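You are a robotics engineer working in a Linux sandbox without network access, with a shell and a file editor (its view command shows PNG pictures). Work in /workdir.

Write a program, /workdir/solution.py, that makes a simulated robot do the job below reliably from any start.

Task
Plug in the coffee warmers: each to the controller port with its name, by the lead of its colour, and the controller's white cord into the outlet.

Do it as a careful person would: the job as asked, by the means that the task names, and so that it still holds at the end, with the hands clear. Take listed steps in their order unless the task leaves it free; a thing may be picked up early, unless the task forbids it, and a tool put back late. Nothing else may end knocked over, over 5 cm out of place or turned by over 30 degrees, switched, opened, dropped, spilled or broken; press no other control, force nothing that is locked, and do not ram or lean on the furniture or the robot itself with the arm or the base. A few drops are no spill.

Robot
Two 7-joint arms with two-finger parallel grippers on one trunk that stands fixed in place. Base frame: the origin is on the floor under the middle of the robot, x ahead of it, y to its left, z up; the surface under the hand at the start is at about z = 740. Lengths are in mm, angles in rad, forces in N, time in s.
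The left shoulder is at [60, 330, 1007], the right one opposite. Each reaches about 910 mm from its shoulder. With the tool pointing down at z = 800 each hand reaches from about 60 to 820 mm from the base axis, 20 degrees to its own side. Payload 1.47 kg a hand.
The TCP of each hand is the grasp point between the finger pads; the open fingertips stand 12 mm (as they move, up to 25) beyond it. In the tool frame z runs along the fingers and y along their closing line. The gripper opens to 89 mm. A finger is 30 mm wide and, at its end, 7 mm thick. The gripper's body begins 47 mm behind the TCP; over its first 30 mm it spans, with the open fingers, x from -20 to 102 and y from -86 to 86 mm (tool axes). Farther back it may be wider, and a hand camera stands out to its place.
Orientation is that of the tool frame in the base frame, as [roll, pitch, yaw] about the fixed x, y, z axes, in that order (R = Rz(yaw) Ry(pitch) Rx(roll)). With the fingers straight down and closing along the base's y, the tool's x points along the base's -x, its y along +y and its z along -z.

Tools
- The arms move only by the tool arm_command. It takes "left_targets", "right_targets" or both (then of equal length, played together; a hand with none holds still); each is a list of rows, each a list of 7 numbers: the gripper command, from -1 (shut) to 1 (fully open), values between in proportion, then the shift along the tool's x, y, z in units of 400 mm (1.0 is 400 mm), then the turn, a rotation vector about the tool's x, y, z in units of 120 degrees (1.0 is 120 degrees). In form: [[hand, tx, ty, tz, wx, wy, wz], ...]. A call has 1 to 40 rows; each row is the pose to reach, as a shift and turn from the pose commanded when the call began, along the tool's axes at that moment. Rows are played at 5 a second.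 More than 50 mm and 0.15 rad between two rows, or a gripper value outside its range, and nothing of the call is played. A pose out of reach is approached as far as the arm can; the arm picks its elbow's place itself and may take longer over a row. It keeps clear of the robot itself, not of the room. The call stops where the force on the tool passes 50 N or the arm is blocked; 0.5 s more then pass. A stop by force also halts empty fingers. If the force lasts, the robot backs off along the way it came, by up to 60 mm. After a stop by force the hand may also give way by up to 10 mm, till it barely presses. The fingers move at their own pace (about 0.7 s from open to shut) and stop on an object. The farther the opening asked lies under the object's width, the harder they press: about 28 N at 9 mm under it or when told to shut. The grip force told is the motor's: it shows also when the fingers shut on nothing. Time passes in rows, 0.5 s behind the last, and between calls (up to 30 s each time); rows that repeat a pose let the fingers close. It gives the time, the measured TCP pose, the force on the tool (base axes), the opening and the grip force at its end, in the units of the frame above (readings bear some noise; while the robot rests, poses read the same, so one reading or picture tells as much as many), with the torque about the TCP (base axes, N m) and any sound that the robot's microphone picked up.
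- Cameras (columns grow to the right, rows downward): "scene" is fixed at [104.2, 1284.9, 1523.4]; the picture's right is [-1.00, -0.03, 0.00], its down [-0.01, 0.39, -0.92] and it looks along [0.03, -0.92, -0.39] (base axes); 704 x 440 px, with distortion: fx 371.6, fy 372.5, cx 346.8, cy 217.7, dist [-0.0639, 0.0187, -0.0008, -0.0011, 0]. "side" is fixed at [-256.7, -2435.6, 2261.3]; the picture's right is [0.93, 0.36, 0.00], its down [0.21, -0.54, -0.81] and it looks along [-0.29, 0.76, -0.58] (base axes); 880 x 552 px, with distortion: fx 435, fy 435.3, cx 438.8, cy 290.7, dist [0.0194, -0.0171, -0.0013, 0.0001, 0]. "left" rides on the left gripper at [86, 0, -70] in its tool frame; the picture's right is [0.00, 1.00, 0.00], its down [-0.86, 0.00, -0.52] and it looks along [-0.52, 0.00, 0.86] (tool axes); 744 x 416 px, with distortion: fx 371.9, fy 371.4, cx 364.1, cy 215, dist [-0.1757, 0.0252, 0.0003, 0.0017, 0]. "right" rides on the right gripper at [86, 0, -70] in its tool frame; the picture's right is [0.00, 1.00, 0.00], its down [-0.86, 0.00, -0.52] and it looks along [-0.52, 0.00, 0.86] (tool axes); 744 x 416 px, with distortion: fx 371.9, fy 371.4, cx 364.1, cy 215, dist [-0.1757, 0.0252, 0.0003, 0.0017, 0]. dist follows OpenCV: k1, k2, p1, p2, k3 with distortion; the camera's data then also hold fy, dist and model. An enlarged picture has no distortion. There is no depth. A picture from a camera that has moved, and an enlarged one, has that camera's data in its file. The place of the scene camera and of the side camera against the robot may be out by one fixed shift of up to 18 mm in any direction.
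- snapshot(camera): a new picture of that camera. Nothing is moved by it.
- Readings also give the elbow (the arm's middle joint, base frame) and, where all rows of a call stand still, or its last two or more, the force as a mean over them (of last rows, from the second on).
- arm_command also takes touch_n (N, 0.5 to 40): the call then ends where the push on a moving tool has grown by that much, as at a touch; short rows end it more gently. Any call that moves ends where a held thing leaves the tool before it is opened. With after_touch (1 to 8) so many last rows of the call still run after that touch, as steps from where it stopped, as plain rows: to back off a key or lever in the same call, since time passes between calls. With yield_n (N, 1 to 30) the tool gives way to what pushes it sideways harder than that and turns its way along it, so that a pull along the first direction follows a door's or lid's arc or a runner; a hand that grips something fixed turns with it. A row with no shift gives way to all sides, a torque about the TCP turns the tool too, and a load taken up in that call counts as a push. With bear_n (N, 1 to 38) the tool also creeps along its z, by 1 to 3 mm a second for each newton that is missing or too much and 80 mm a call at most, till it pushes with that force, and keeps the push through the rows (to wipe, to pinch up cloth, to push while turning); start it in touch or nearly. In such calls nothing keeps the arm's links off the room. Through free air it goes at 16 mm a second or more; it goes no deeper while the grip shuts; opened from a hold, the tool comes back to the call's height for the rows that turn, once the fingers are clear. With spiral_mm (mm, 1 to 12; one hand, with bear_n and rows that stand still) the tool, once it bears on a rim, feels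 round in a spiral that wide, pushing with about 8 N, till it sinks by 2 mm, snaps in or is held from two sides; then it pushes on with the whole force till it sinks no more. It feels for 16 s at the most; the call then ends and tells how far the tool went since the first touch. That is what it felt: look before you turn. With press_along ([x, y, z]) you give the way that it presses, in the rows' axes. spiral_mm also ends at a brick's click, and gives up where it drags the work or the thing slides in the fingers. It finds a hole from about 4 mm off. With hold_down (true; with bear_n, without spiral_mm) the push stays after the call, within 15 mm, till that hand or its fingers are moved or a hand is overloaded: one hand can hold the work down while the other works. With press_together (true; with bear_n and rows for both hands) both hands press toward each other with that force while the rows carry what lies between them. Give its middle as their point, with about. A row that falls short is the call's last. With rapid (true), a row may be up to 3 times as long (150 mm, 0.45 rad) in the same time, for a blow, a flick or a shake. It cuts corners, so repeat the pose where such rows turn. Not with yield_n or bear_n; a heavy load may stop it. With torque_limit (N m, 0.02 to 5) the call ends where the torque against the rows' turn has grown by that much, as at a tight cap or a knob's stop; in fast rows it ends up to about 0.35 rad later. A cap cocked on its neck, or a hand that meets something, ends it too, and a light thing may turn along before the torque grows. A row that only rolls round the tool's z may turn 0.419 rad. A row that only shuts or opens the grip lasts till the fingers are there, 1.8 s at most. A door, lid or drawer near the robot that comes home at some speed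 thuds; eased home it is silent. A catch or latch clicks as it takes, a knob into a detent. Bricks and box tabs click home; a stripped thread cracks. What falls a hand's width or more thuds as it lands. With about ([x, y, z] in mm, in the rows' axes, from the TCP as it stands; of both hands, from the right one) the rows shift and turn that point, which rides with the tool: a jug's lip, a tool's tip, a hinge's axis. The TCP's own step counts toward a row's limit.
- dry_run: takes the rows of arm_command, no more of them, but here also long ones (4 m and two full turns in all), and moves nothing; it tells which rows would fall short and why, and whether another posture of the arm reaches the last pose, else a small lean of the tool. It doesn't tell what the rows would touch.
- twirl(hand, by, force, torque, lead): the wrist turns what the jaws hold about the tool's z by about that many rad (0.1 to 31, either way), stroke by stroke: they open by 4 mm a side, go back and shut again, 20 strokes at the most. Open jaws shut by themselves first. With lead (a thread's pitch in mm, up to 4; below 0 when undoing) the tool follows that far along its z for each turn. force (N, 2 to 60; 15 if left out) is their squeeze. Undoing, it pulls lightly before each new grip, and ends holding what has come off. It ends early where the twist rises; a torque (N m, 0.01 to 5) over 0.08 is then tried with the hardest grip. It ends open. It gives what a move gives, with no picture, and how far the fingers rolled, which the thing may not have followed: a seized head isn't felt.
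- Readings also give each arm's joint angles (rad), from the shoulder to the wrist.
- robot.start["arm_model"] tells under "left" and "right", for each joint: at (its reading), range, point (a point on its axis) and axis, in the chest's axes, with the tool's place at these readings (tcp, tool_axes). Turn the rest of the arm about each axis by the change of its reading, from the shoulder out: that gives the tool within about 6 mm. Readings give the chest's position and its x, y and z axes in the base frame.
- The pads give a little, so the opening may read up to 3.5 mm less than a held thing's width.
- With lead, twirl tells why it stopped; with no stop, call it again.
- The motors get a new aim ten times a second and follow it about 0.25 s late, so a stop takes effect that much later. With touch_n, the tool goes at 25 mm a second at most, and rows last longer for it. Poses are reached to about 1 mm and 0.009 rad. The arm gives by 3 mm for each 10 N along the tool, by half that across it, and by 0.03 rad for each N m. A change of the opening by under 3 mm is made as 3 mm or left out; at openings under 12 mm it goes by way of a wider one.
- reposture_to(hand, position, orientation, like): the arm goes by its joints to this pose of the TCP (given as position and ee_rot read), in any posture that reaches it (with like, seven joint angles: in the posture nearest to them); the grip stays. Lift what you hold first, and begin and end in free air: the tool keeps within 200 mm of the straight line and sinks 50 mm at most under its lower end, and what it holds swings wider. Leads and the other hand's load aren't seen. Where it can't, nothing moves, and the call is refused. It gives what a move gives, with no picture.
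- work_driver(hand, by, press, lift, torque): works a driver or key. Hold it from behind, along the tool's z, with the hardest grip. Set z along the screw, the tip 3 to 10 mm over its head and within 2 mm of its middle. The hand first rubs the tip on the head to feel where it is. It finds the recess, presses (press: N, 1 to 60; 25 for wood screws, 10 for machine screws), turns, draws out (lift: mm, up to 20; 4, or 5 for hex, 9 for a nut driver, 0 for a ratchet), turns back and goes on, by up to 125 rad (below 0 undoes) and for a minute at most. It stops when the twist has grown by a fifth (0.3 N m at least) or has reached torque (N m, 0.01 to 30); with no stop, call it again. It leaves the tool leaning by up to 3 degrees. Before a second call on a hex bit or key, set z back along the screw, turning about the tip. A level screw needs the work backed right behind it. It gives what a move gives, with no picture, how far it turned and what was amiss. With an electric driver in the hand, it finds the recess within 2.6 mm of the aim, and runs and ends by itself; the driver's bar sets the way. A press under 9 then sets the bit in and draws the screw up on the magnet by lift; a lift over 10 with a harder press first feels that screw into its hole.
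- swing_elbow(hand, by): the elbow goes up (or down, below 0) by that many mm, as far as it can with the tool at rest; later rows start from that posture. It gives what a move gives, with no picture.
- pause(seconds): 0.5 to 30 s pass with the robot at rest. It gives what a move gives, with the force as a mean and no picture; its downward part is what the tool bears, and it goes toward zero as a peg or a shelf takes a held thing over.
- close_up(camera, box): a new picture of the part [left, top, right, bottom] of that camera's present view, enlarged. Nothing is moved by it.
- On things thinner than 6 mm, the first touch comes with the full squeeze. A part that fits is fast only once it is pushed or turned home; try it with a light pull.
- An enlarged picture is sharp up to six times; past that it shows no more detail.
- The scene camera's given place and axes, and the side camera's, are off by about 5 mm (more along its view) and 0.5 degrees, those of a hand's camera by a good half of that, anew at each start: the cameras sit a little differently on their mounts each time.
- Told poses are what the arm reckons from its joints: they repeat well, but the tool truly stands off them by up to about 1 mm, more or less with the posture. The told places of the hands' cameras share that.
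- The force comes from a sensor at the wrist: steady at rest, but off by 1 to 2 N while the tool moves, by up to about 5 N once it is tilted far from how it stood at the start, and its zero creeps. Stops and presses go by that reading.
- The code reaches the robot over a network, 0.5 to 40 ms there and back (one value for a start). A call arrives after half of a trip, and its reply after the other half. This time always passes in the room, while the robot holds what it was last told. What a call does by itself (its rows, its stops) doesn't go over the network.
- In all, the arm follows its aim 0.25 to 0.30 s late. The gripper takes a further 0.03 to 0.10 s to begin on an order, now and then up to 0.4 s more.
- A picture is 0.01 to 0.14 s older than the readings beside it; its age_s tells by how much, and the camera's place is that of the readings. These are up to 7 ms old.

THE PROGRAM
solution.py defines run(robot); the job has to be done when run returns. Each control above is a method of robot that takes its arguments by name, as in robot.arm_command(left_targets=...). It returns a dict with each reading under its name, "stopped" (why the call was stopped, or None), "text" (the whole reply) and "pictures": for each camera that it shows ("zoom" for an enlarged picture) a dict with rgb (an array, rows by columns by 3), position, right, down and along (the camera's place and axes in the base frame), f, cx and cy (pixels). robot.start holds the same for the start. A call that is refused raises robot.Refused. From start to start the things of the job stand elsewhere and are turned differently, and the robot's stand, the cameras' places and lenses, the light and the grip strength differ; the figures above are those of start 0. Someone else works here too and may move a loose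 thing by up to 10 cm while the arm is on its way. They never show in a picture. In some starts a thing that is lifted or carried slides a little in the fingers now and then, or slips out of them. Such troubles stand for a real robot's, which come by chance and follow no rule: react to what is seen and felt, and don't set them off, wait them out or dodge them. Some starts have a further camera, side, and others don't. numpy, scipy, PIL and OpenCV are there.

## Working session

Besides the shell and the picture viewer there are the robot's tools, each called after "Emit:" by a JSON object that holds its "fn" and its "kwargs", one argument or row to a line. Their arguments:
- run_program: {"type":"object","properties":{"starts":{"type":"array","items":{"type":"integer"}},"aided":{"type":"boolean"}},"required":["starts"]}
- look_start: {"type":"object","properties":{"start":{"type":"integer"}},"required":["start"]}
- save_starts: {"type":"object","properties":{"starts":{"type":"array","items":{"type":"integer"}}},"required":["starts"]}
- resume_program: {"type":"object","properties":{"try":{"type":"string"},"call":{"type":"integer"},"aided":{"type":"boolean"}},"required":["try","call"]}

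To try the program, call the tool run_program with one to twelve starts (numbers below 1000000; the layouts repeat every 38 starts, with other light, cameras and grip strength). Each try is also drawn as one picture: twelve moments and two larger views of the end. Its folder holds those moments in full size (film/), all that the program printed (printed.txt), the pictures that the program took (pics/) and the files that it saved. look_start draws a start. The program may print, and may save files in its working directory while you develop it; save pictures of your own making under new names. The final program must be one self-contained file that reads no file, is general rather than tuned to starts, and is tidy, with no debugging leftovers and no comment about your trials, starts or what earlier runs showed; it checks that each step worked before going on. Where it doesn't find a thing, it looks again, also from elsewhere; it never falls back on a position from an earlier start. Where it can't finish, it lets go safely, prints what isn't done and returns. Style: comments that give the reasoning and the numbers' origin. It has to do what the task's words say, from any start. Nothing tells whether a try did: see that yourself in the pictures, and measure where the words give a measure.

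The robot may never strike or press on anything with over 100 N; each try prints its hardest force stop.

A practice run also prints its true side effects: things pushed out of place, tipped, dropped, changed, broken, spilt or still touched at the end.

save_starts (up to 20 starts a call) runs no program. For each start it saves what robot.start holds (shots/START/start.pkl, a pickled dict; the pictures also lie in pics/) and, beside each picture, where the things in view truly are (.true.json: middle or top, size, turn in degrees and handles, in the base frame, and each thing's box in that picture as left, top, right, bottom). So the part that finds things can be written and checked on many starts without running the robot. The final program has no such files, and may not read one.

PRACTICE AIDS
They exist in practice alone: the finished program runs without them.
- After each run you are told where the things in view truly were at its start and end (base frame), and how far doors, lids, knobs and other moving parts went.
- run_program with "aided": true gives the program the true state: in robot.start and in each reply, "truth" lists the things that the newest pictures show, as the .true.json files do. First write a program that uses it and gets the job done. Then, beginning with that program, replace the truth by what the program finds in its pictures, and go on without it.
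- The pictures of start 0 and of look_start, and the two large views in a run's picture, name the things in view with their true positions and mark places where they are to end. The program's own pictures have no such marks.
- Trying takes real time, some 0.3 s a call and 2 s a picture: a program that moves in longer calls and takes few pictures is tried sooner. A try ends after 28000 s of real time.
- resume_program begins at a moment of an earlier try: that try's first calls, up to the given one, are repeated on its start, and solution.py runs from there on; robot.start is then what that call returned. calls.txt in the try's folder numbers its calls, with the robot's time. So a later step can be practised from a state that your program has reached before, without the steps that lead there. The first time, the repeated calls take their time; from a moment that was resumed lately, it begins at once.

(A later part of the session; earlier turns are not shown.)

```bash
cd /workdir && wc -l dev/core.py && sed -n 1,420p dev/core.py
```

```text
1179 dev/core.py
"""Plug in three coffee warmers and their controller.

Each warmer is joined to the controller by the lead of its colour; the mains
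plug goes in last.  The right hand serves the controller and the outlet, the
left hand the warmers.  Everything is found with the hand cameras, by fitting
the outlines of simple solids to the pictures.

Lengths are in mm, forces in N and angles in degrees.  Sizes of the things were
measured in enlarged pictures; sizes of the hand come from its description and
from touching a wall with it.
"""
from dataclasses import dataclass

import cv2
import numpy as np
from scipy.optimize import least_squares
from scipy.spatial.transform import Rotation

X, Y, Z = np.eye(3)
COLOURS = ("orange", "green", "blue")
NAMES = {"orange": "DECAF", "green": "REGULAR", "blue": "HOT WATER"}

TABLE = 740.0         # as told; refined from the height of the ports
PORT_HEIGHT = 40.0    # ports above the table
OUTLET_HEIGHT = 69.0  # the outlet's axis above the table
ROW_HEIGHT = 125.0    # the outlet box, tallest of the row of devices
TIPS = 25.3           # nearly shut fingertips beyond the TCP
FINGER = 8.4          # thickness of a fingertip with its pad
OPEN = 89.0


class Setback(Exception):
    """A step did not work; the hand lets go and the work is planned anew."""


# ---------------------------------------------------------------- geometry

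def axes(yaw, pitch=0.0, roll=0.0):
    """A frame whose x heads toward `yaw` and rises by `pitch`."""
    return Rotation.from_euler("ZYX", [yaw, -pitch, roll], degrees=True).as_matrix()


def tool_axes(angles):
    """The tool frame: at zero the fingers point down and the camera looks ahead."""
    return axes(*angles) @ np.diag([-1.0, 1.0, -1.0])


def heading(vector):
    return np.degrees(np.arctan2(vector[1], vector[0]))


def wrap(angle, around=0.0):
    return (angle - around + 180) % 360 - 180 + around


def grid(*ranges):
    return np.stack(np.meshgrid(*ranges, indexing="ij"), -1).reshape(-1, len(ranges))


def turned(*profile):
    """Points of a solid turned about x, from its (x, radius) pairs."""
    a = np.linspace(0, 2 * np.pi, 48, endpoint=False)
    return np.concatenate([np.c_[np.full(48, x), r * np.cos(a), r * np.sin(a)] for x, r in profile])


def box(low, high, rounding):
    """Points of a box with rounded edges."""
    u, v = grid(*[np.linspace(0, np.pi / 2, 5)] * 2).T
    corner = rounding * np.c_[np.cos(u) * np.cos(v), np.sin(u) * np.cos(v), np.sin(v)]
    low, high = np.array(low, float), np.array(high, float)
    signs = grid(*[[-1, 1]] * 3)[:, None]
    return ((low + high) / 2 + signs * ((high - low) / 2 - rounding + corner)).reshape(-1, 3)


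@dataclass
class Kind:
    """A kind of plug; its origin is the middle of its body's front, x along the pins."""
    parts: list     # body and strain relief
    cord: object    # a stub of the cord, which hides the relief's end
    seated: list    # what a hand camera sees of it from behind, the farthest part first
    held: list      # the same between the fingers
    width: float    # as the fingers read it
    length: float   # of the body
    neck: float     # the relief's width
    pins: float


def barrel_kind():
    shoulder, end = (-28.8, 6.0), (-40.8, 3.0)
    body, relief = turned((0, 7), (-27.5, 7), shoulder), turned((-28.8, 4.5), end)
    behind = [turned(shoulder), relief, turned(end)]
    pinched = turned((0, 6.4), shoulder)  # the pads hide the body's flanks
    return Kind([body, relief], turned((-40.8, 2.5), (-51, 3.5)), [body] + behind, [pinched] + behind,
                width=13.0, length=28.8, neck=9.0, pins=9.5)


def mains_kind():
    end = (-46, 4.7)
    body, relief = box([-30.2, -13.8, -14], [0, 13.8, 14], 3.8), turned((-30.2, 6.2), end) + 1.5 * Z
    seated = [body, relief, turned(end) + 1.5 * Z]
    blades = [box([0, y - 0.75, 1], [17, y + 0.75, 7.2], 0.5) for y in (-6.35, 6.35)]
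    return Kind([body, relief], turned((-46, 3.5), (-56, 4.5)) + 1.5 * Z, seated, blades + seated,
                width=28.0, length=30.2, neck=12.4, pins=20.0)


BARREL, MAINS = barrel_kind(), mains_kind()


@dataclass
class Plug:
    colour: str
    front: np.ndarray
    yaw: float
    pitch: float = 0.0

    @property
    def kind(self):
        return MAINS if self.colour == "white" else BARREL

    def point(self, along):
        return self.front + along * axes(self.yaw, self.pitch)[:, 0]


@dataclass(eq=False)
class Socket:
    colour: str
    device: str
    place: np.ndarray
    hand: "Hand"
    filled: bool = False
    tries: int = 0

    @property
    def kind(self):
        return MAINS if self.colour == "white" else BARREL

    def __str__(self):
        return "the outlet" if self.colour == "white" else f"the {self.device}'s {NAMES[self.colour]} port"


@dataclass
class Row:
    """The devices stand in a row; their fronts are taken as one wall."""
    origin: np.ndarray  # a point at its foot, on the table
    yaw: float          # the way into the sockets

    @property
    def inward(self):
        return axes(self.yaw)[:, 0]

    def gap(self, points):
        return (self.origin - points) @ self.inward


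# ---------------------------------------------------------------- pictures

class View:
    """A picture with its camera."""

    def __init__(self, picture, shift, gains):
        self.rgb = picture["rgb"].astype(np.float32) * np.float32(gains)
        self.eye = np.array(picture["position"], float) + shift
        u, _, v = np.linalg.svd([picture["right"], picture["down"], picture["along"]])
        self.axes = u @ v
        self.focal = np.array([picture["f"], picture.get("fy", picture["f"])])
        self.centre = np.array([picture["cx"], picture["cy"]])
        self.dist = np.array(picture.get("dist", np.zeros(5)), float)

    def project(self, points):
        p = (points - self.eye) @ self.axes.T
        x, y = (p[..., i] / np.maximum(p[..., 2], 1.0) for i in (0, 1))
        k1, k2, p1, p2, k3 = self.dist
        r2 = np.minimum(x * x + y * y, 3.0)  # the lens model holds only so far out
        radial = 1 + r2 * (k1 + r2 * (k2 + r2 * k3))
        bent = np.stack([x * radial + 2 * p1 * x * y + p2 * (r2 + 2 * x * x),
                         y * radial + 2 * p2 * x * y + p1 * (r2 + 2 * y * y)], -1)
        return bent * self.focal + self.centre

    def hit(self, pixels, origin, normal):
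        """Where the rays of these pixels meet a plane."""
        bent = ((pixels - self.centre) / self.focal).reshape(-1, 1, 2)
        flat = cv2.undistortPointsIter(bent, np.eye(3), self.dist, None, None, (3, 30, 1e-7))
        rays = np.c_[flat[:, 0], np.ones(len(flat))] @ self.axes
        return self.eye + rays * ((origin - self.eye) @ normal / (rays @ normal))[:, None]

    def scale(self, point):
        """Pixels to the mm at this point."""
        return self.focal[0] / max((point - self.eye) @ self.axes[2], 20.0)

    def tint(self, colour):
        """How strongly each pixel shows the colour; greys give zero, except for white."""
        weights = {"orange": (1, 0, -1), "green": (-0.5, 1, -0.5),
                   "blue": (-0.5, -0.5, 1), "white": (1 / 3, 1 / 3, 1 / 3)}[colour]
        return np.maximum(self.rgb @ np.float32(weights), 0)


def sample(image, pixels):
    """The image at these pixels; NaN outside."""
    pixels = pixels.astype(np.float32)
    return cv2.remap(image, pixels[..., 0], pixels[..., 1], cv2.INTER_LINEAR,
                     borderMode=cv2.BORDER_CONSTANT, borderValue=(np.nan,) * 3)


def colour_masks(rgb, span):
    """The pixels of each lead colour.

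    A patch ends where it has faded to half its strength within `span` pixels,
    so that blur does not widen it.  The green's hues leave out olive things.
    """
    hue, saturation, value = cv2.split(cv2.cvtColor(rgb, cv2.COLOR_RGB2HSV))
    chroma = saturation * value
    masks = {}
    for colour, (low, high) in zip(COLOURS, ((10, 45), (103, 170), (195, 250))):
        strength = chroma * ((hue > low) & (hue < high) & (saturation > 0.25))
        peak = cv2.dilate(strength, np.ones((span, span), np.uint8))
        masks[colour] = (strength > 25) & (strength > 0.45 * peak)
    return masks


def outline(view, parts, covers):
    """Points on the outline of convex parts, 0.6 mm apart, where no other solid overlaps it.

    Each is given as two of the parts' points, its share between them and the outward normal.
    """
    hulls = []
    for solid in parts + covers:
        pixels = view.project(solid)
        order = cv2.convexHull(pixels.astype(np.float32), returnPoints=False)[:, 0]
        side = np.roll(pixels[order], -1, 0) - pixels[order]
        length = np.maximum(np.linalg.norm(side, axis=1), 1e-9)
        hulls.append((order, pixels[order], side, length, side[:, ::-1] * [1, -1] / length[:, None]))
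    step = 0.6 * view.scale(parts[0].mean(0))
    found, first = [], 0
    for k, (order, corner, side, length, normal) in enumerate(hulls[:len(parts)]):
        ends = np.cumsum(length)
        along = np.arange(step / 2, ends[-1], step)
        i = np.searchsorted(ends, along)
        share = 1 - (ends[i] - along) / length[i]
        pixels = corner[i] + side[i] * share[:, None]
        free = np.ones(len(pixels), bool)
        for _, corners, _, _, normals in hulls[:k] + hulls[k + 1:]:
            free &= (pixels @ normals.T - (corners * normals).sum(1)).max(1) > step
        i = i[free]
        found.append((first + order[i], first + np.roll(order, -1)[i], share[free], normal[i]))
        first += len(parts[k])
    return [np.concatenate(column) for column in zip(*found)]


def find_edges(signal, pixels, normals, reach):
    """Offset and contrast of the signal's steepest fall along each normal, within `reach` pixels."""
    blur = max(0.8, reach / 8)
    offsets = np.arange(-np.ceil(reach + 1), np.ceil(reach + 1) + 0.1, 0.5)
    profile = sample(cv2.GaussianBlur(signal, (0, 0), blur),
                     pixels[:, None] + offsets[:, None] * normals[:, None])
    fall = np.nan_to_num(profile[:, :-2] - profile[:, 2:])
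    best = np.clip(fall.argmax(1), 1, fall.shape[1] - 2)
    before, peak, after = (fall[np.arange(len(best)), best + d] for d in (-1, 0, 1))
    between = (after - before) / np.maximum(2 * (2 * peak - before - after), 1e-6)
    return offsets[best + 1] + 0.5 * np.clip(between, -1, 1), np.maximum(peak, 0) * blur * 2.5


def fit_outline(view, signal, model, guess, spread, reaches=(4, 2, 1, 0.6)):
    """Move a model till its outline lies on the edges of a signal that is high inside it.

    `model` gives (parts, covers) for the parameters, which are expected within
    `spread` of `guess`.  Edges are sought within each of the `reaches` (mm) in
    turn.  Returns the parameters and the share of the outline that was met.
    """
    guess, spread = np.array(guess, float), np.array(spread, float)
    x = guess
    for reach in reaches:
        parts, covers = model(x)
        a, b, share, normals = outline(view, parts, covers)
        if len(a) < 10:
            return x, 0.0
        scale = view.scale(parts[0].mean(0))

        def pixels(x):
            corners = view.project(np.concatenate(model(x)[0]))
            return corners[a] + (corners[b] - corners[a]) * share[:, None]

        start = pixels(x)
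        edge, contrast = find_edges(signal, start, normals, reach * scale)
        weight = np.minimum(contrast / max(np.median(contrast), 10.0), 1.0)

        def miss(x):
            return (((pixels(x) - start) * normals).sum(1) - edge) / scale

        def residuals(x):
            # Cauchy loss against stray edges; 0.3 as neighbouring points err alike.
            e = miss(x) / max(reach / 5, 0.1)
            return np.r_[0.3 * weight * np.sign(e) * np.sqrt(np.log1p(e * e)), (x - guess) / spread]

        x = least_squares(residuals, x, x_scale=spread, max_nfev=15).x
    return x, np.mean((np.abs(miss(x)) < max(0.4, 0.7 / scale)) & (contrast > 8))


def placed(solids, origin, frame):
    return [solid @ frame.T + origin for solid in solids]


def fit_lying(view, plug):
    """Refine the pose of a plug on the table; returns it and the share of its outline that was met."""
    def pose(x):
        return Plug(plug.colour, plug.front + x[:3], plug.yaw + x[3], plug.pitch + x[4])

    def model(x):
        p = pose(x)
        *parts, cord = placed(p.kind.parts + [p.kind.cord], p.front, axes(p.yaw, p.pitch))
        return parts, [cord]

    x, met = fit_outline(view, view.tint(plug.colour), model, np.zeros(5), [5, 5, 1.5, 10, 3])
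    return pose(x), met


def fit_from_behind(view, layers, cord, front, frame, spread):
    """How far a plug stands from a guessed pose, and how strong the edges along its outline then are.

    The offset is (x, y, z of its front, pitch) in `frame`, expected within
    `spread`.  Between the fingers the plug is in deep shadow, so edges are
    taken in the logarithm of the colours, whichever way they run.  Many fit
    nearly as well as the right ones, so a crowd of poses is bred toward the best.
    """
    solids = placed(layers + [cord], front, frame)
    points, normals = [], []
    for k, layer in enumerate(layers):
        a, b, share, normal = outline(view, solids[k:k + 1], solids[k + 1:])
        points.append(layer[a] + (layer[b] - layer[a]) * share[:, None])
        normals.append(normal)
    points, normals = np.concatenate(points), np.concatenate(normals)
    # Edge strength across eight directions, stacked into one picture.
    shades = np.log(cv2.GaussianBlur(view.rgb, (0, 0), 1.2) + 8)
    across, down = (cv2.Sobel(shades, -1, *order) * 0.15 for order in ((1, 0), (0, 1)))
    strength = np.concatenate([np.linalg.norm(across * np.cos(a) + down * np.sin(a), axis=2) ** 0.5
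                               for a in np.arange(8) * np.pi / 8]).astype(np.float32)
    direction = np.rint(np.arctan2(normals[:, 1], normals[:, 0]) * 8 / np.pi) % 8

    def score(poses):
        turn = np.radians(poses[:, 3, None, None])
        moved = poses[:, None, :3] + points * np.where(Y, 1, np.cos(turn)) - np.cross(Y, points) * np.sin(turn)
        pixels = view.project(moved @ frame.T + front)
        pixels[..., 1] = pixels[..., 1].clip(0, len(shades) - 1) + direction * len(shades)
        return np.nan_to_num(sample(strength, pixels)).mean(1)

    random = np.random.default_rng(0)
    crowd = np.r_[np.zeros((1, 4)), random.normal(size=(6000, 4)) * spread]
    for generation in range(8):
        best = crowd[np.argsort(0.004 * ((crowd / spread) ** 2).sum(1) - score(crowd))[:60]]
        a, b, c = best[random.integers(60, size=(3, 1500))]
        jitter = random.normal(size=a.shape) * [0.4, 0.2, 0.4, 1] * 0.7 ** generation
        crowd = np.r_[best, a + (b - c) * random.random((1500, 1)) / 2 + jitter]
    return best[0], score(best[:1])[0]


def find_rings(view):
    """The coloured rings round the ports (24 mm wide), as (colour, rough place)."""
    rings = []
    for colour, mask in colour_masks(view.rgb, 5).items():
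        contours, tree = cv2.findContours(mask.astype(np.uint8), cv2.RETR_CCOMP, cv2.CHAIN_APPROX_NONE)
        for contour, (_, _, hole, parent) in zip(contours, tree[0] if contours else []):
            if parent >= 0 or hole < 0 or len(contour) < 25:
                continue
            pixels = contour[:, 0].astype(float)
            middle = view.hit(pixels.mean(0), (TABLE + PORT_HEIGHT) * Z, Z)[0]
            radii = np.linalg.norm(view.hit(pixels, middle, X) - middle, axis=1)
            hollow = cv2.contourArea(contours[hole]) / cv2.contourArea(contour)
            if 10 < radii.mean() < 14 and radii.std() < 1.3 and hollow > 0.3:
                rings.append((colour, middle))
    return rings


def fit_ring(view, colour, guess):
    """A ring's exact middle, or None.  Its size gives the distance.

    Blur swells the ring outward and inward alike, which cancels when the fits
    to its two edges are weighted by their radii.
    """
    tint = view.tint(colour)
    big, small = 12.15, 9.1
    outer, met = fit_outline(view, tint, lambda x: ([turned((0, big)) + x], []), guess, [10] * 3,
                             (8, 4, 2, 1, 0.6))
    inner, met_in = fit_outline(view, -tint, lambda x: ([turned((0, small)) + x], []), outer, [10] * 3, (1, 0.6))
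    return (big * outer + small * inner) / (big + small) if min(met, met_in) > 0.7 else None


# Two slots 12.7 mm apart and the earth hole 12 mm under them, about the axis of a seated plug.
OUTLET_HOLES = [box([-0.01, y - 1.2, 1.4], [0.01, y + 1.2, 8.6], 0.01) for y in (-6.35, 6.35)]
OUTLET_HOLES.append(turned((0, 2.7)) - 7 * Z)


def find_outlet(view, row):
    """The outlet's rough place, or None: its holes are sought in the row's front, drawn flat."""
    step, half = 0.5, 30  # mm a pixel; half the pattern's width in pixels
    pattern = np.full((2 * half + 1,) * 2, 255, np.uint8)
    for hole in OUTLET_HOLES:
        cv2.fillConvexPoly(pattern, cv2.convexHull(np.int32(np.round(hole[:, :0:-1] / step + half))), 0)
    along, up = np.arange(-300, 300, step), np.arange(-30, 30, step)
    middle = view.eye + row.gap(view.eye) * row.inward
    middle[2] = row.origin[2] + OUTLET_HEIGHT
    points = middle + along[:, None, None] * axes(row.yaw)[:, 1] + up[:, None] * Z
    flat = np.nan_to_num(sample(view.tint("white"), view.project(points)))
    match = cv2.matchTemplate(flat, cv2.GaussianBlur(np.float32(pattern), (0, 0), 1.2), cv2.TM_CCOEFF_NORMED)
    _, score, _, (j, i) = cv2.minMaxLoc(match)
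    return points[i + half, j + half] if score > 0.7 else None


def fit_outlet(view, row, guess):
    """The outlet's exact place, or None.  Its plate is about flush with the row."""
    place, met = fit_outline(view, -view.tint("white"), lambda x: (placed(OUTLET_HOLES, x, axes(row.yaw)), []),
                             guess + (row.gap(guess) - 1) * row.inward, [0.3, 5, 5], (3, 2, 1, 0.6))
    return place if met > 0.7 else None


class Plan:
    """The table in front of the devices as seen from above, a pixel to the mm."""

    def __init__(self, view, row, middle, size, height):
        self.low = np.append(middle[:2] - np.array(size) / 2, row.origin[2] + height)
        points = (self.low + grid(np.arange(size[0]), np.arange(size[1]), [0])).reshape(*size, 3)
        rgb = sample(view.rgb, view.project(points))
```

```bash
cd /workdir && sed -n 420,820p dev/core.py
```

```text
        rgb = sample(view.rgb, view.project(points))
        seen = np.isfinite(rgb[..., 0])
        # Whatever stands above the table by the devices is drawn beyond their foot.
        ahead = row.gap(points) > 0
        rgb = np.nan_to_num(rgb)
        self.masks = {colour: mask & ahead for colour, mask in colour_masks(rgb, 9).items()}
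        grey = rgb.mean(2)
        usual = np.median(grey[seen & ahead]) if (seen & ahead).any() else 128
        coarse = np.where(seen & ahead, grey, usual)[::5, ::5].clip(0, 255).astype(np.uint8)
        table = cv2.resize(cv2.medianBlur(coarse, 21), grey.shape[::-1]).astype(np.float32)
        # White plastic is a fifth brighter than the table or more; shadows keep half its light.
        self.masks["white"] = (rgb.min(2) > 1.17 * table) & ahead
        gaudy = np.ptp(rgb, axis=2) > np.maximum(0.3 * rgb.max(2), 30)
        gaudy &= ~cv2.dilate(np.uint8(sum(self.masks.values())), np.ones((7, 7), np.uint8)).astype(bool)
        self.clutter = (gaudy | (grey < 0.45 * table)) & (row.gap(points) > 8)

    def at(self, mask, points):
        """A mask's values at points of the base frame; the border stands for what lies beyond."""
        i, j = (np.clip(np.rint(points[..., k] - self.low[k]).astype(int), 0, mask.shape[k] - 1) for k in (0, 1))
        return mask[i, j]

    def others(self, colour):
        """Everything that is neither table nor of this colour."""
        return self.clutter | np.any([mask for c, mask in self.masks.items() if c != colour], 0)

    def plugs(self, colour):
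        """The plugs of this colour, best first: a thick body, a cord behind it and nothing ahead."""
        kind = MAINS if colour == "white" else BARREL
        own = self.masks[colour]
        r, h = kind.width / 2, kind.length / 2
        cores = np.argwhere(cv2.distanceTransform(np.uint8(own), cv2.DIST_L2, 5)[::2, ::2] > 0.55 * r) * 2
        if not len(cores):
            return []
        cores = self.low + np.c_[cores, np.zeros(len(cores))]
        # Another cord lying over the plug counts for half.
        filled = own + 0.5 * np.any([m for c, m in self.masks.items() if c != colour], 0)
        zones = [(filled, 1.0, grid(np.linspace(2 - h, h - 2, 7), [-0.72 * r, 0.72 * r], [0])),
                 (filled, 0.4, grid(np.linspace(-h - 28, -h - 6, 6), [0], [0])),
                 (own, -0.5, grid([h + r + 2, h + r + 7], [-0.6 * r, 0, 0.6 * r], [0])),
                 (own, -0.4, grid(np.linspace(-h, h, 5), [-1.2 * r - 3, 1.2 * r + 3], [0])),
                 (own, -0.3, grid([-h - r - 3, -h - r - 8], [-0.4 * r - 4.5, 0.4 * r + 4.5], [0]))]
        yaws = np.arange(-180, 180, 4)
        scores = np.array([sum(weight * self.at(mask, cores[:, None] + zone @ axes(yaw).T).mean(1)
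                               for mask, weight, zone in zones) for yaw in yaws])
        found = []
        while scores.max() > 0.9:
            # Of the poses that fit equally well, the middle one.
            k, i = np.unravel_index(scores.argmax(), scores.shape)
            near = np.linalg.norm(cores - cores[i], axis=1) < kind.length + 10
            ks, js = np.nonzero((scores > scores.max() - 0.03) & near & (abs(wrap(yaws - yaws[k])) < 30)[:, None])
            yaw = wrap(yaws[ks], yaws[k]).mean()
            found.append(Plug(colour, cores[js].mean(0) + h * axes(yaw)[:, 0], yaw))
            scores[:, near] = 0
        return found

    def cord(self, plug):
        """The cord for up to 220 mm behind a plug, every 5 mm, as (point, heading toward the plug)."""
        own = cv2.GaussianBlur(np.float32(self.masks[plug.colour]), (0, 0), 2)
        trail = own + 0.3 * self.others(plug.colour)  # it may pass under another
        point, yaw = plug.point(-plug.kind.length - 8), plug.yaw
        points = [point]
        for _ in range(48):
            turns = np.arange(-36, 37, 4)
            ways = np.array([-axes(yaw + turn)[:, 0] for turn in turns])
            score = self.at(trail, point + ways[:, None] * np.arange(3, 13)[:, None]).mean(1) - abs(turns) / 400
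            if score.max() < 0.2:
                break
            yaw, point = yaw + turns[score.argmax()], point + 5 * ways[score.argmax()]
            points.append(point)
        return [(np.mean(points[i - 3:i + 4], 0), heading(points[i - 3] - points[i + 3]))
                for i in range(3, len(points) - 3)]

    def crowded(self, colour, middle, yaw, width, opening):
        """Whether fingers that come down round a thing this wide would meet anything else."""
        out = opening / 2 + FINGER + 1
        zone = grid(np.arange(-16, 16.1), np.arange(-out, out + 0.1), [0])
        points = middle + zone @ axes(yaw).T
        beside = abs(zone[:, 1]) > width * 0.65 + 4
        hits = self.at(self.others(colour), points) | (self.at(self.masks[colour], points) & beside)
        return hits.sum() > 15  # mm²: less is noise, or a graze


# ---------------------------------------------------------------- the hands

def finger_model():
    """The open fingertips in the tool frame, and covers that hide where the fingers go on."""
    parts = [box([-15, 46.6, -8], [15, 53, 12], 0.7), box([-14, 44.4, -8], [14.3, 47.6, 10.9], 0.7)]
    covers = [box([-16, 43, -40], [17, 58, -2], 0.5)]
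    return [[solid * [1, side, 1] for solid in solids for side in (-1, 1)] for solids in (parts, covers)]


def hand_corners(opening):
    """The hand's outermost points in the tool frame: fingertips, fingers, knuckles, camera."""
    w = opening / 2
    return np.concatenate([grid([-15, 15], [-w - FINGER, w + FINGER], [TIPS]),
                           grid([-15, 15], [-w - 14, w + 14], [0]),
                           grid([-20, 20], [-w - 52, w + 52], [TIPS - 63]),
                           grid([102], [-45, 45], [-47])])


class Hand:
    def __init__(self, robot, name):
        self.robot, self.name = robot, name
        self.side = 1 if name == "left" else -1
        self.shoulder = np.array(robot.start["chest position"]) + robot.start["arm_model"][name]["point"][0]
        self.opening = OPEN
        self.angles = np.zeros(3)  # yaw, tilt, roll; yaw counts on past half a turn, as the wrist does
        self.camera_shift, self.gains = np.zeros(3), np.ones(3)
        self.sounds = ""
        self.read(robot.start)

    def read(self, reply):
        self.position = np.array(reply[f"{self.name}_position"], float)
        self.axes = Rotation.from_euler("xyz", reply[f"{self.name}_ee_rot"]).as_matrix()
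        yaw, pitch, roll = Rotation.from_matrix(self.axes @ tool_axes((0, 0, 0))).as_euler("ZYX", degrees=True)
        self.angles = np.array([wrap(yaw, self.angles[0]), -pitch, roll])
        self.force = np.array(reply[f"{self.name}_ft_force"], float)
        self.width = reply[f"{self.name}_grip_width"]
        self.sounds += " ".join(line for line in reply["text"].splitlines() if line.startswith("heard"))

    # Reach

    def reaches(self, position, angles):
        """By the arm model the wrist lies 247 mm behind the TCP and 76 mm off the tool's axis,
        and at most 649 mm from the shoulder; 635 keeps the elbow a little bent."""
        along = tool_axes(angles)[:, 2]
        arm = position - 247 * along - self.shoulder
        return np.hypot(np.linalg.norm(np.cross(arm, along)) - 76, arm @ along) < 635

    def wrist_yaw(self, position, yaw, margin=0.0):
        """This yaw as the wrist can take it, or None.

        The last joint ends where the camera looks straight away from the
        shoulder; the elbow adds about 30 degrees.  More than 200 degrees the
        other way would wind a cord round the fingers on the way back.
        """
        middle = heading(position - self.shoulder) + 85 * self.side
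        yaw = wrap(yaw, middle)
        return yaw if abs(yaw - middle) <= 115 - margin else None

    # Moving

    def play(self, steps, **options):
        """Play (shift, turn) rows in the tool's axes; returns why they were stopped, if so."""
        grip = 2 * self.opening / OPEN - 1
        rows = [[grip, *map(float, shift / 400), *map(float, turn / 120)] for shift, turn in steps]
        reply = self.robot.arm_command(**{f"{self.name}_targets": rows}, **options)
        self.read(reply)
        return reply["stopped"]

    def move(self, position, angles=None, step=35.0):
        """Go there in a straight line through free air."""
        angles = self.angles if angles is None else np.array(angles, float)
        start, first = self.position, self.angles
        count = 1 + int(max(np.linalg.norm(position - start) / step, abs(angles - first).sum() / 7))
        # Twenty rows a call keep each call's turn under half a circle.
        for shares in np.array_split(np.arange(1, count + 1) / count, 1 + (count - 1) // 20):
            steps = [((start + share * (position - start) - self.position) @ self.axes,
                      Rotation.from_matrix(self.axes.T @ tool_axes(first + share * (angles - first)))
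                      .as_rotvec(degrees=True)) for share in shares]
            stopped = self.play(steps + steps[-1:])
            if stopped:
                raise Setback(stopped)
        if np.linalg.norm(self.position - position) > 8 or abs(self.angles - angles).max() > 3:
            raise Setback(f"the {self.name} hand fell short of {np.round(position)}")

    def settle(self, position, angles):
        """Move, and correct the millimetre by which the arm may miss."""
        for _ in range(3):
            self.move(position, angles, step=20)
            if np.linalg.norm(self.position - position) < 0.6:
                break

    def shift(self, vector, step=10.0, turn=np.zeros(3), **options):
        """Shift (and turn by a rotation vector) from the pose last commanded, not from the one reached."""
        count = min(1 + int(np.linalg.norm(vector) / step), 39)
        steps = [(vector @ self.axes * i / count, turn @ self.axes * i / count) for i in range(1, count + 1)]
        return self.play(steps + steps[-1:], **options)

    def grip(self, opening):
        """Open or shut the fingers; five rows are the second that they need."""
        self.opening = opening
        return self.play([(np.zeros(3), np.zeros(3))] * 5)

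    def within_reach(self, position, angles):
        """That place, drawn back from the devices as far as the arm's length demands."""
        return next((position - back * X for back in range(0, 150, 5) if self.reaches(position - back * X, angles)),
                    position)

    def posture(self, position, yaw):
        """Rough joint angles for a pose, with the elbow out to its own side.

        That keeps the arm off the upright upper arm, where joints 1 and 3 spin,
        and leaves the last joint room to turn the hand from the socket outward.
        """
        inward = -self.side * np.radians(heading(position - self.shoulder))
        return [inward - 1.3, 0.8, 1.4, 2.1, -0.85, 1.0, inward + self.side * np.radians(yaw) - 2.6]

    def travel(self, position, angles):
        """Go there with empty fingers, by the joints, which may let the hand sink by 50 mm on the way."""
        level = TABLE + ROW_HEIGHT + TIPS + 50
        if self.position[2] < level - 5:
            self.move(self.within_reach(np.append(self.position[:2], level), self.angles))
        above = self.within_reach(np.append(position[:2], max(level, position[2])), angles)
        try:
            reply = self.robot.reposture_to(
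                hand=self.name, position=above.tolist(),
                orientation=Rotation.from_matrix(tool_axes(angles)).as_euler("xyz").tolist(),
                like=[float(angle) for angle in self.posture(above, angles[0])])
            self.angles = np.array(angles, float)
            self.read(reply)
        except self.robot.Refused:
            print("    [refused]")
            self.move(above, angles)
        self.move(position, angles)

    # Looking

    def look(self):
        picture = self.robot.snapshot(camera=self.name)["pictures"][self.name]
        return View(picture, self.axes @ self.camera_shift, self.gains)

    def look_closely(self, point, size):
        """An enlarged picture of about `size` mm round a point."""
        picture = self.robot.start["pictures"][self.name]
        x, y, z = (point - self.position) @ self.axes - self.camera_shift - [86, 0, -70]
        depth = -0.52 * x + 0.86 * z  # the camera's place and axes on the hand are as told
        middle = np.array([y, -0.86 * x - 0.52 * z]) / depth * picture["f"] + [picture["cx"], picture["cy"]]
        half = size / 2 / depth * picture["f"]
        frame = np.clip(np.r_[middle - half, middle + half], 0, picture["rgb"].shape[1::-1] * 2)
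        reply = self.robot.close_up(camera=self.name, box=[int(v) for v in frame])
        return View(reply["pictures"]["zoom"], self.axes @ self.camera_shift, self.gains)

    def calibrate(self):
        """Find the camera's colour cast from the grey table, and its true place on the hand
        (some mm off the told one) from the outline of the open fingers."""
        self.camera_shift, self.gains = np.zeros(3), np.ones(3)
        view = self.look()
        bright = view.rgb.max(2)
        grey = view.rgb[(np.ptp(view.rgb, axis=2) < 0.25 * bright) & (bright > 80) & (bright < 240)]
        cast = np.median(grey, 0)
        self.gains = cast.mean() / cast
        fingers = finger_model()
        self.camera_shift, met = fit_outline(
            view, -bright, lambda x: [placed(solids, self.position - self.axes @ x, self.axes) for solids in fingers],
            np.zeros(3), [5] * 3, (8, 5, 2, 1, 1))
        return met > 0.85


# ---------------------------------------------------------------- the job

GRIP_BACK = 22.0  # TCP behind a plug's front: the hand, 20 mm ahead of the TCP, then clears a device
PLAIN = 0.27      # strength of the edges along a plug that is really there


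class Job:
    def __init__(self, robot):
        self.robot = robot
        self.left, self.right = Hand(robot, "left"), Hand(robot, "right")
        self.sockets = []
        self.row = None

    @property
    def table(self):
        return self.row.origin[2] if self.row else TABLE

    def park(self, hand):
        """High up and out to its own side, clear of the things and of the other hand."""
        place = np.array([400.0, 330.0 * hand.side, 1080.0])
        if np.linalg.norm(hand.position - place) > 20:
            hand.travel(place, (15 * hand.side, 0, 0))

    def make_way(self, hand):
        self.park(self.left if hand is self.right else self.right)

    # Finding the sockets

    def survey(self):
        for hand in (self.left, self.right):
            # From these places the fingers stand out against the table.
            for x, y in ((330, 230), (280, 180), (380, 280)):
                hand.travel(np.array([x, y * hand.side, 950.0]), (0, 0, 0))
                if hand.calibrate():
                    break
            else:
                raise Setback(f"the {hand.name} camera does not show its fingers")
        self.find_ports()
        self.find_outlet()

    def glance(self, hand, x, y):
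        """A picture of the devices' fronts, from above their tops."""
        self.make_way(hand)
        hand.travel(np.array([x, y, 905.0]), (0, 28, 0))
        return hand.look()

    def study(self, hand, place, size=50):
        """An enlarged picture of a socket, from just before and above it."""
        self.make_way(hand)
        hand.opening = OPEN
        position = place - 65 * X + 55 * Z
        tilt = next((t for t in range(0, 30, 5) if hand.reaches(position + 80 * Z, (0, t, 0))), 30)
        if np.linalg.norm(hand.position - position) < 200 and abs(hand.position[2] - position[2]) < 20:
            hand.move(position, (0, tilt, 0))
        else:
            hand.travel(position, (0, tilt, 0))
        return hand.look_closely(place, size)

    def find_ports(self):
        rings = []
        stops = [(530, -180), (530, 0), (530, 170), (530, 380),
                 (570, -280), (570, -90), (570, 80), (570, 280), (570, 460),
                 (470, -230), (470, -50), (470, 130), (470, 400)]
        for x, y in stops:
            for colour, place in find_rings(self.glance(self.left if y > 50 else self.right, x, y)):
                if all(c != colour or np.linalg.norm(p - place) > 30 for c, p in rings):
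                    rings.append((colour, place))
            pairs = [[p for c, p in rings if c == colour] for colour in COLOURS]
            if all(len(pair) == 2 for pair in pairs):
                break
        else:
            raise Setback("the six ports were not found")
        # The controller has the three rings of different colours that lie closest together.
        choice = min(grid(*[[0, 1]] * 3), key=lambda c: np.ptp([pair[i][1] for pair, i in zip(pairs, c)]))
        sockets = []
        for colour, pair, i in zip(COLOURS, pairs, choice):
            sockets += [Socket(colour, "controller", pair[i], self.right),
                        Socket(colour, "warmer", pair[1 - i], self.left)]
        for socket in sorted(sockets, key=lambda s: -s.place[1]):
            for offset in (0 * Y, 15 * Y, -15 * Y):
                place = fit_ring(self.study(socket.hand, socket.place + offset), socket.colour, socket.place)
                if place is not None:
                    socket.place = place
                    break
            else:
                raise Setback(f"{socket} was not made out")
        places = np.array([socket.place for socket in sockets])
        slope = np.polyfit(places[:, 1], places[:, 0], 1)[0]
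        self.row = Row(places.mean(0) - PORT_HEIGHT * Z, heading([1, -slope]))
        self.sockets = sockets

    def find_outlet(self):
        """The outlet stands in the row, beyond its last port."""
        last = min((socket.place for socket in self.sockets), key=lambda place: place[1])
        for back, aside in ((150, 120), (120, 170), (180, 60), (150, 260), (110, 100)):
            guess = find_outlet(self.glance(self.right, last[0] - back, last[1] - aside), self.row)
            place = None if guess is None else fit_outlet(self.study(self.right, guess), self.row, guess)
            if place is not None:
                self.sockets.append(Socket("white", "outlet", place, self.right))
                return
        raise Setback("the outlet was not found")

    # Finding a plug

    def overview(self, hand, y, nearer=0.0, height=3.0):
        """A plan of the table round y, from 440 mm above it."""
        self.make_way(hand)
        hand.opening = OPEN
        y = np.clip(y, -400, 50) if hand is self.right else np.clip(y, -50, 400)
        hand.travel(np.array([455.0 - nearer, y, self.table + 360]), (0, -8, 0))
        return Plan(hand.look(), self.row, np.array([510.0, y]), (520, 900), height)

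    def partner(self, socket):
        return next((s for s in self.sockets if s.colour == socket.colour and s is not socket), None)

    def plug_for(self, socket, plan):
        """The loose plug that belongs in this socket: of a lead's two, the one on its side."""
        partner = self.partner(socket)
        plugs = plan.plugs(socket.colour)
        if partner is None:
            # Other white things stand about; the plug is the one with a cord, which leads to the controller.
            controller = min((s.place for s in self.sockets if s.device == "controller"), key=lambda p: p[1])
            return next((p for p in plugs if len(plan.cord(p)) > 12 and np.linalg.norm(p.front - controller) < 380),
                        None)
        toward = np.sign(socket.place[1] - partner.place[1])
        if not partner.filled and len(plugs) < 2:
            plugs = [p for p in plugs if toward * (p.front[1] - (socket.place[1] + partner.place[1]) / 2) > -100]
        return max(plugs[:2], key=lambda p: toward * p.front[1], default=None)

    def confirm(self, hand, plug):
        """The plug's exact pose from an enlarged picture, or None if the thing is not shaped like it."""
        plug.front[2] = self.table + plug.kind.width / 2
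        plug, met = fit_lying(hand.look_closely(plug.point(-plug.kind.length / 2), 80), plug)
        return plug if met > 0.5 else None

    def search(self, sockets):
        """The socket to serve next, its plug and the plan; looks from elsewhere till there is one."""
        hand = sockets[0].hand
        other = self.left if hand is self.right else self.right
        y = np.mean([s.place[1] for s in sockets]) if hand is self.right else 400
        height = 14.0 if sockets[0].colour == "white" else 5.0
        for looker, aside, nearer in ((hand, 0, 0), (hand, 0, 110), (hand, -170 * hand.side, -30),
                                      (hand, 170 * hand.side, 40), (other, 0, 40)):
            plan = self.overview(looker, y + aside, nearer, height)
            plugs = {socket: plug for socket in sockets if (plug := self.plug_for(socket, plan))}
            for socket in sorted(plugs, key=lambda s: self.rank(s, plugs, plan)):
                if plug := self.confirm(looker, plugs[socket]):
                    return socket, plug, plan
        for socket in sockets:
            socket.tries += 3
        raise Setback("no loose plug was found")
```

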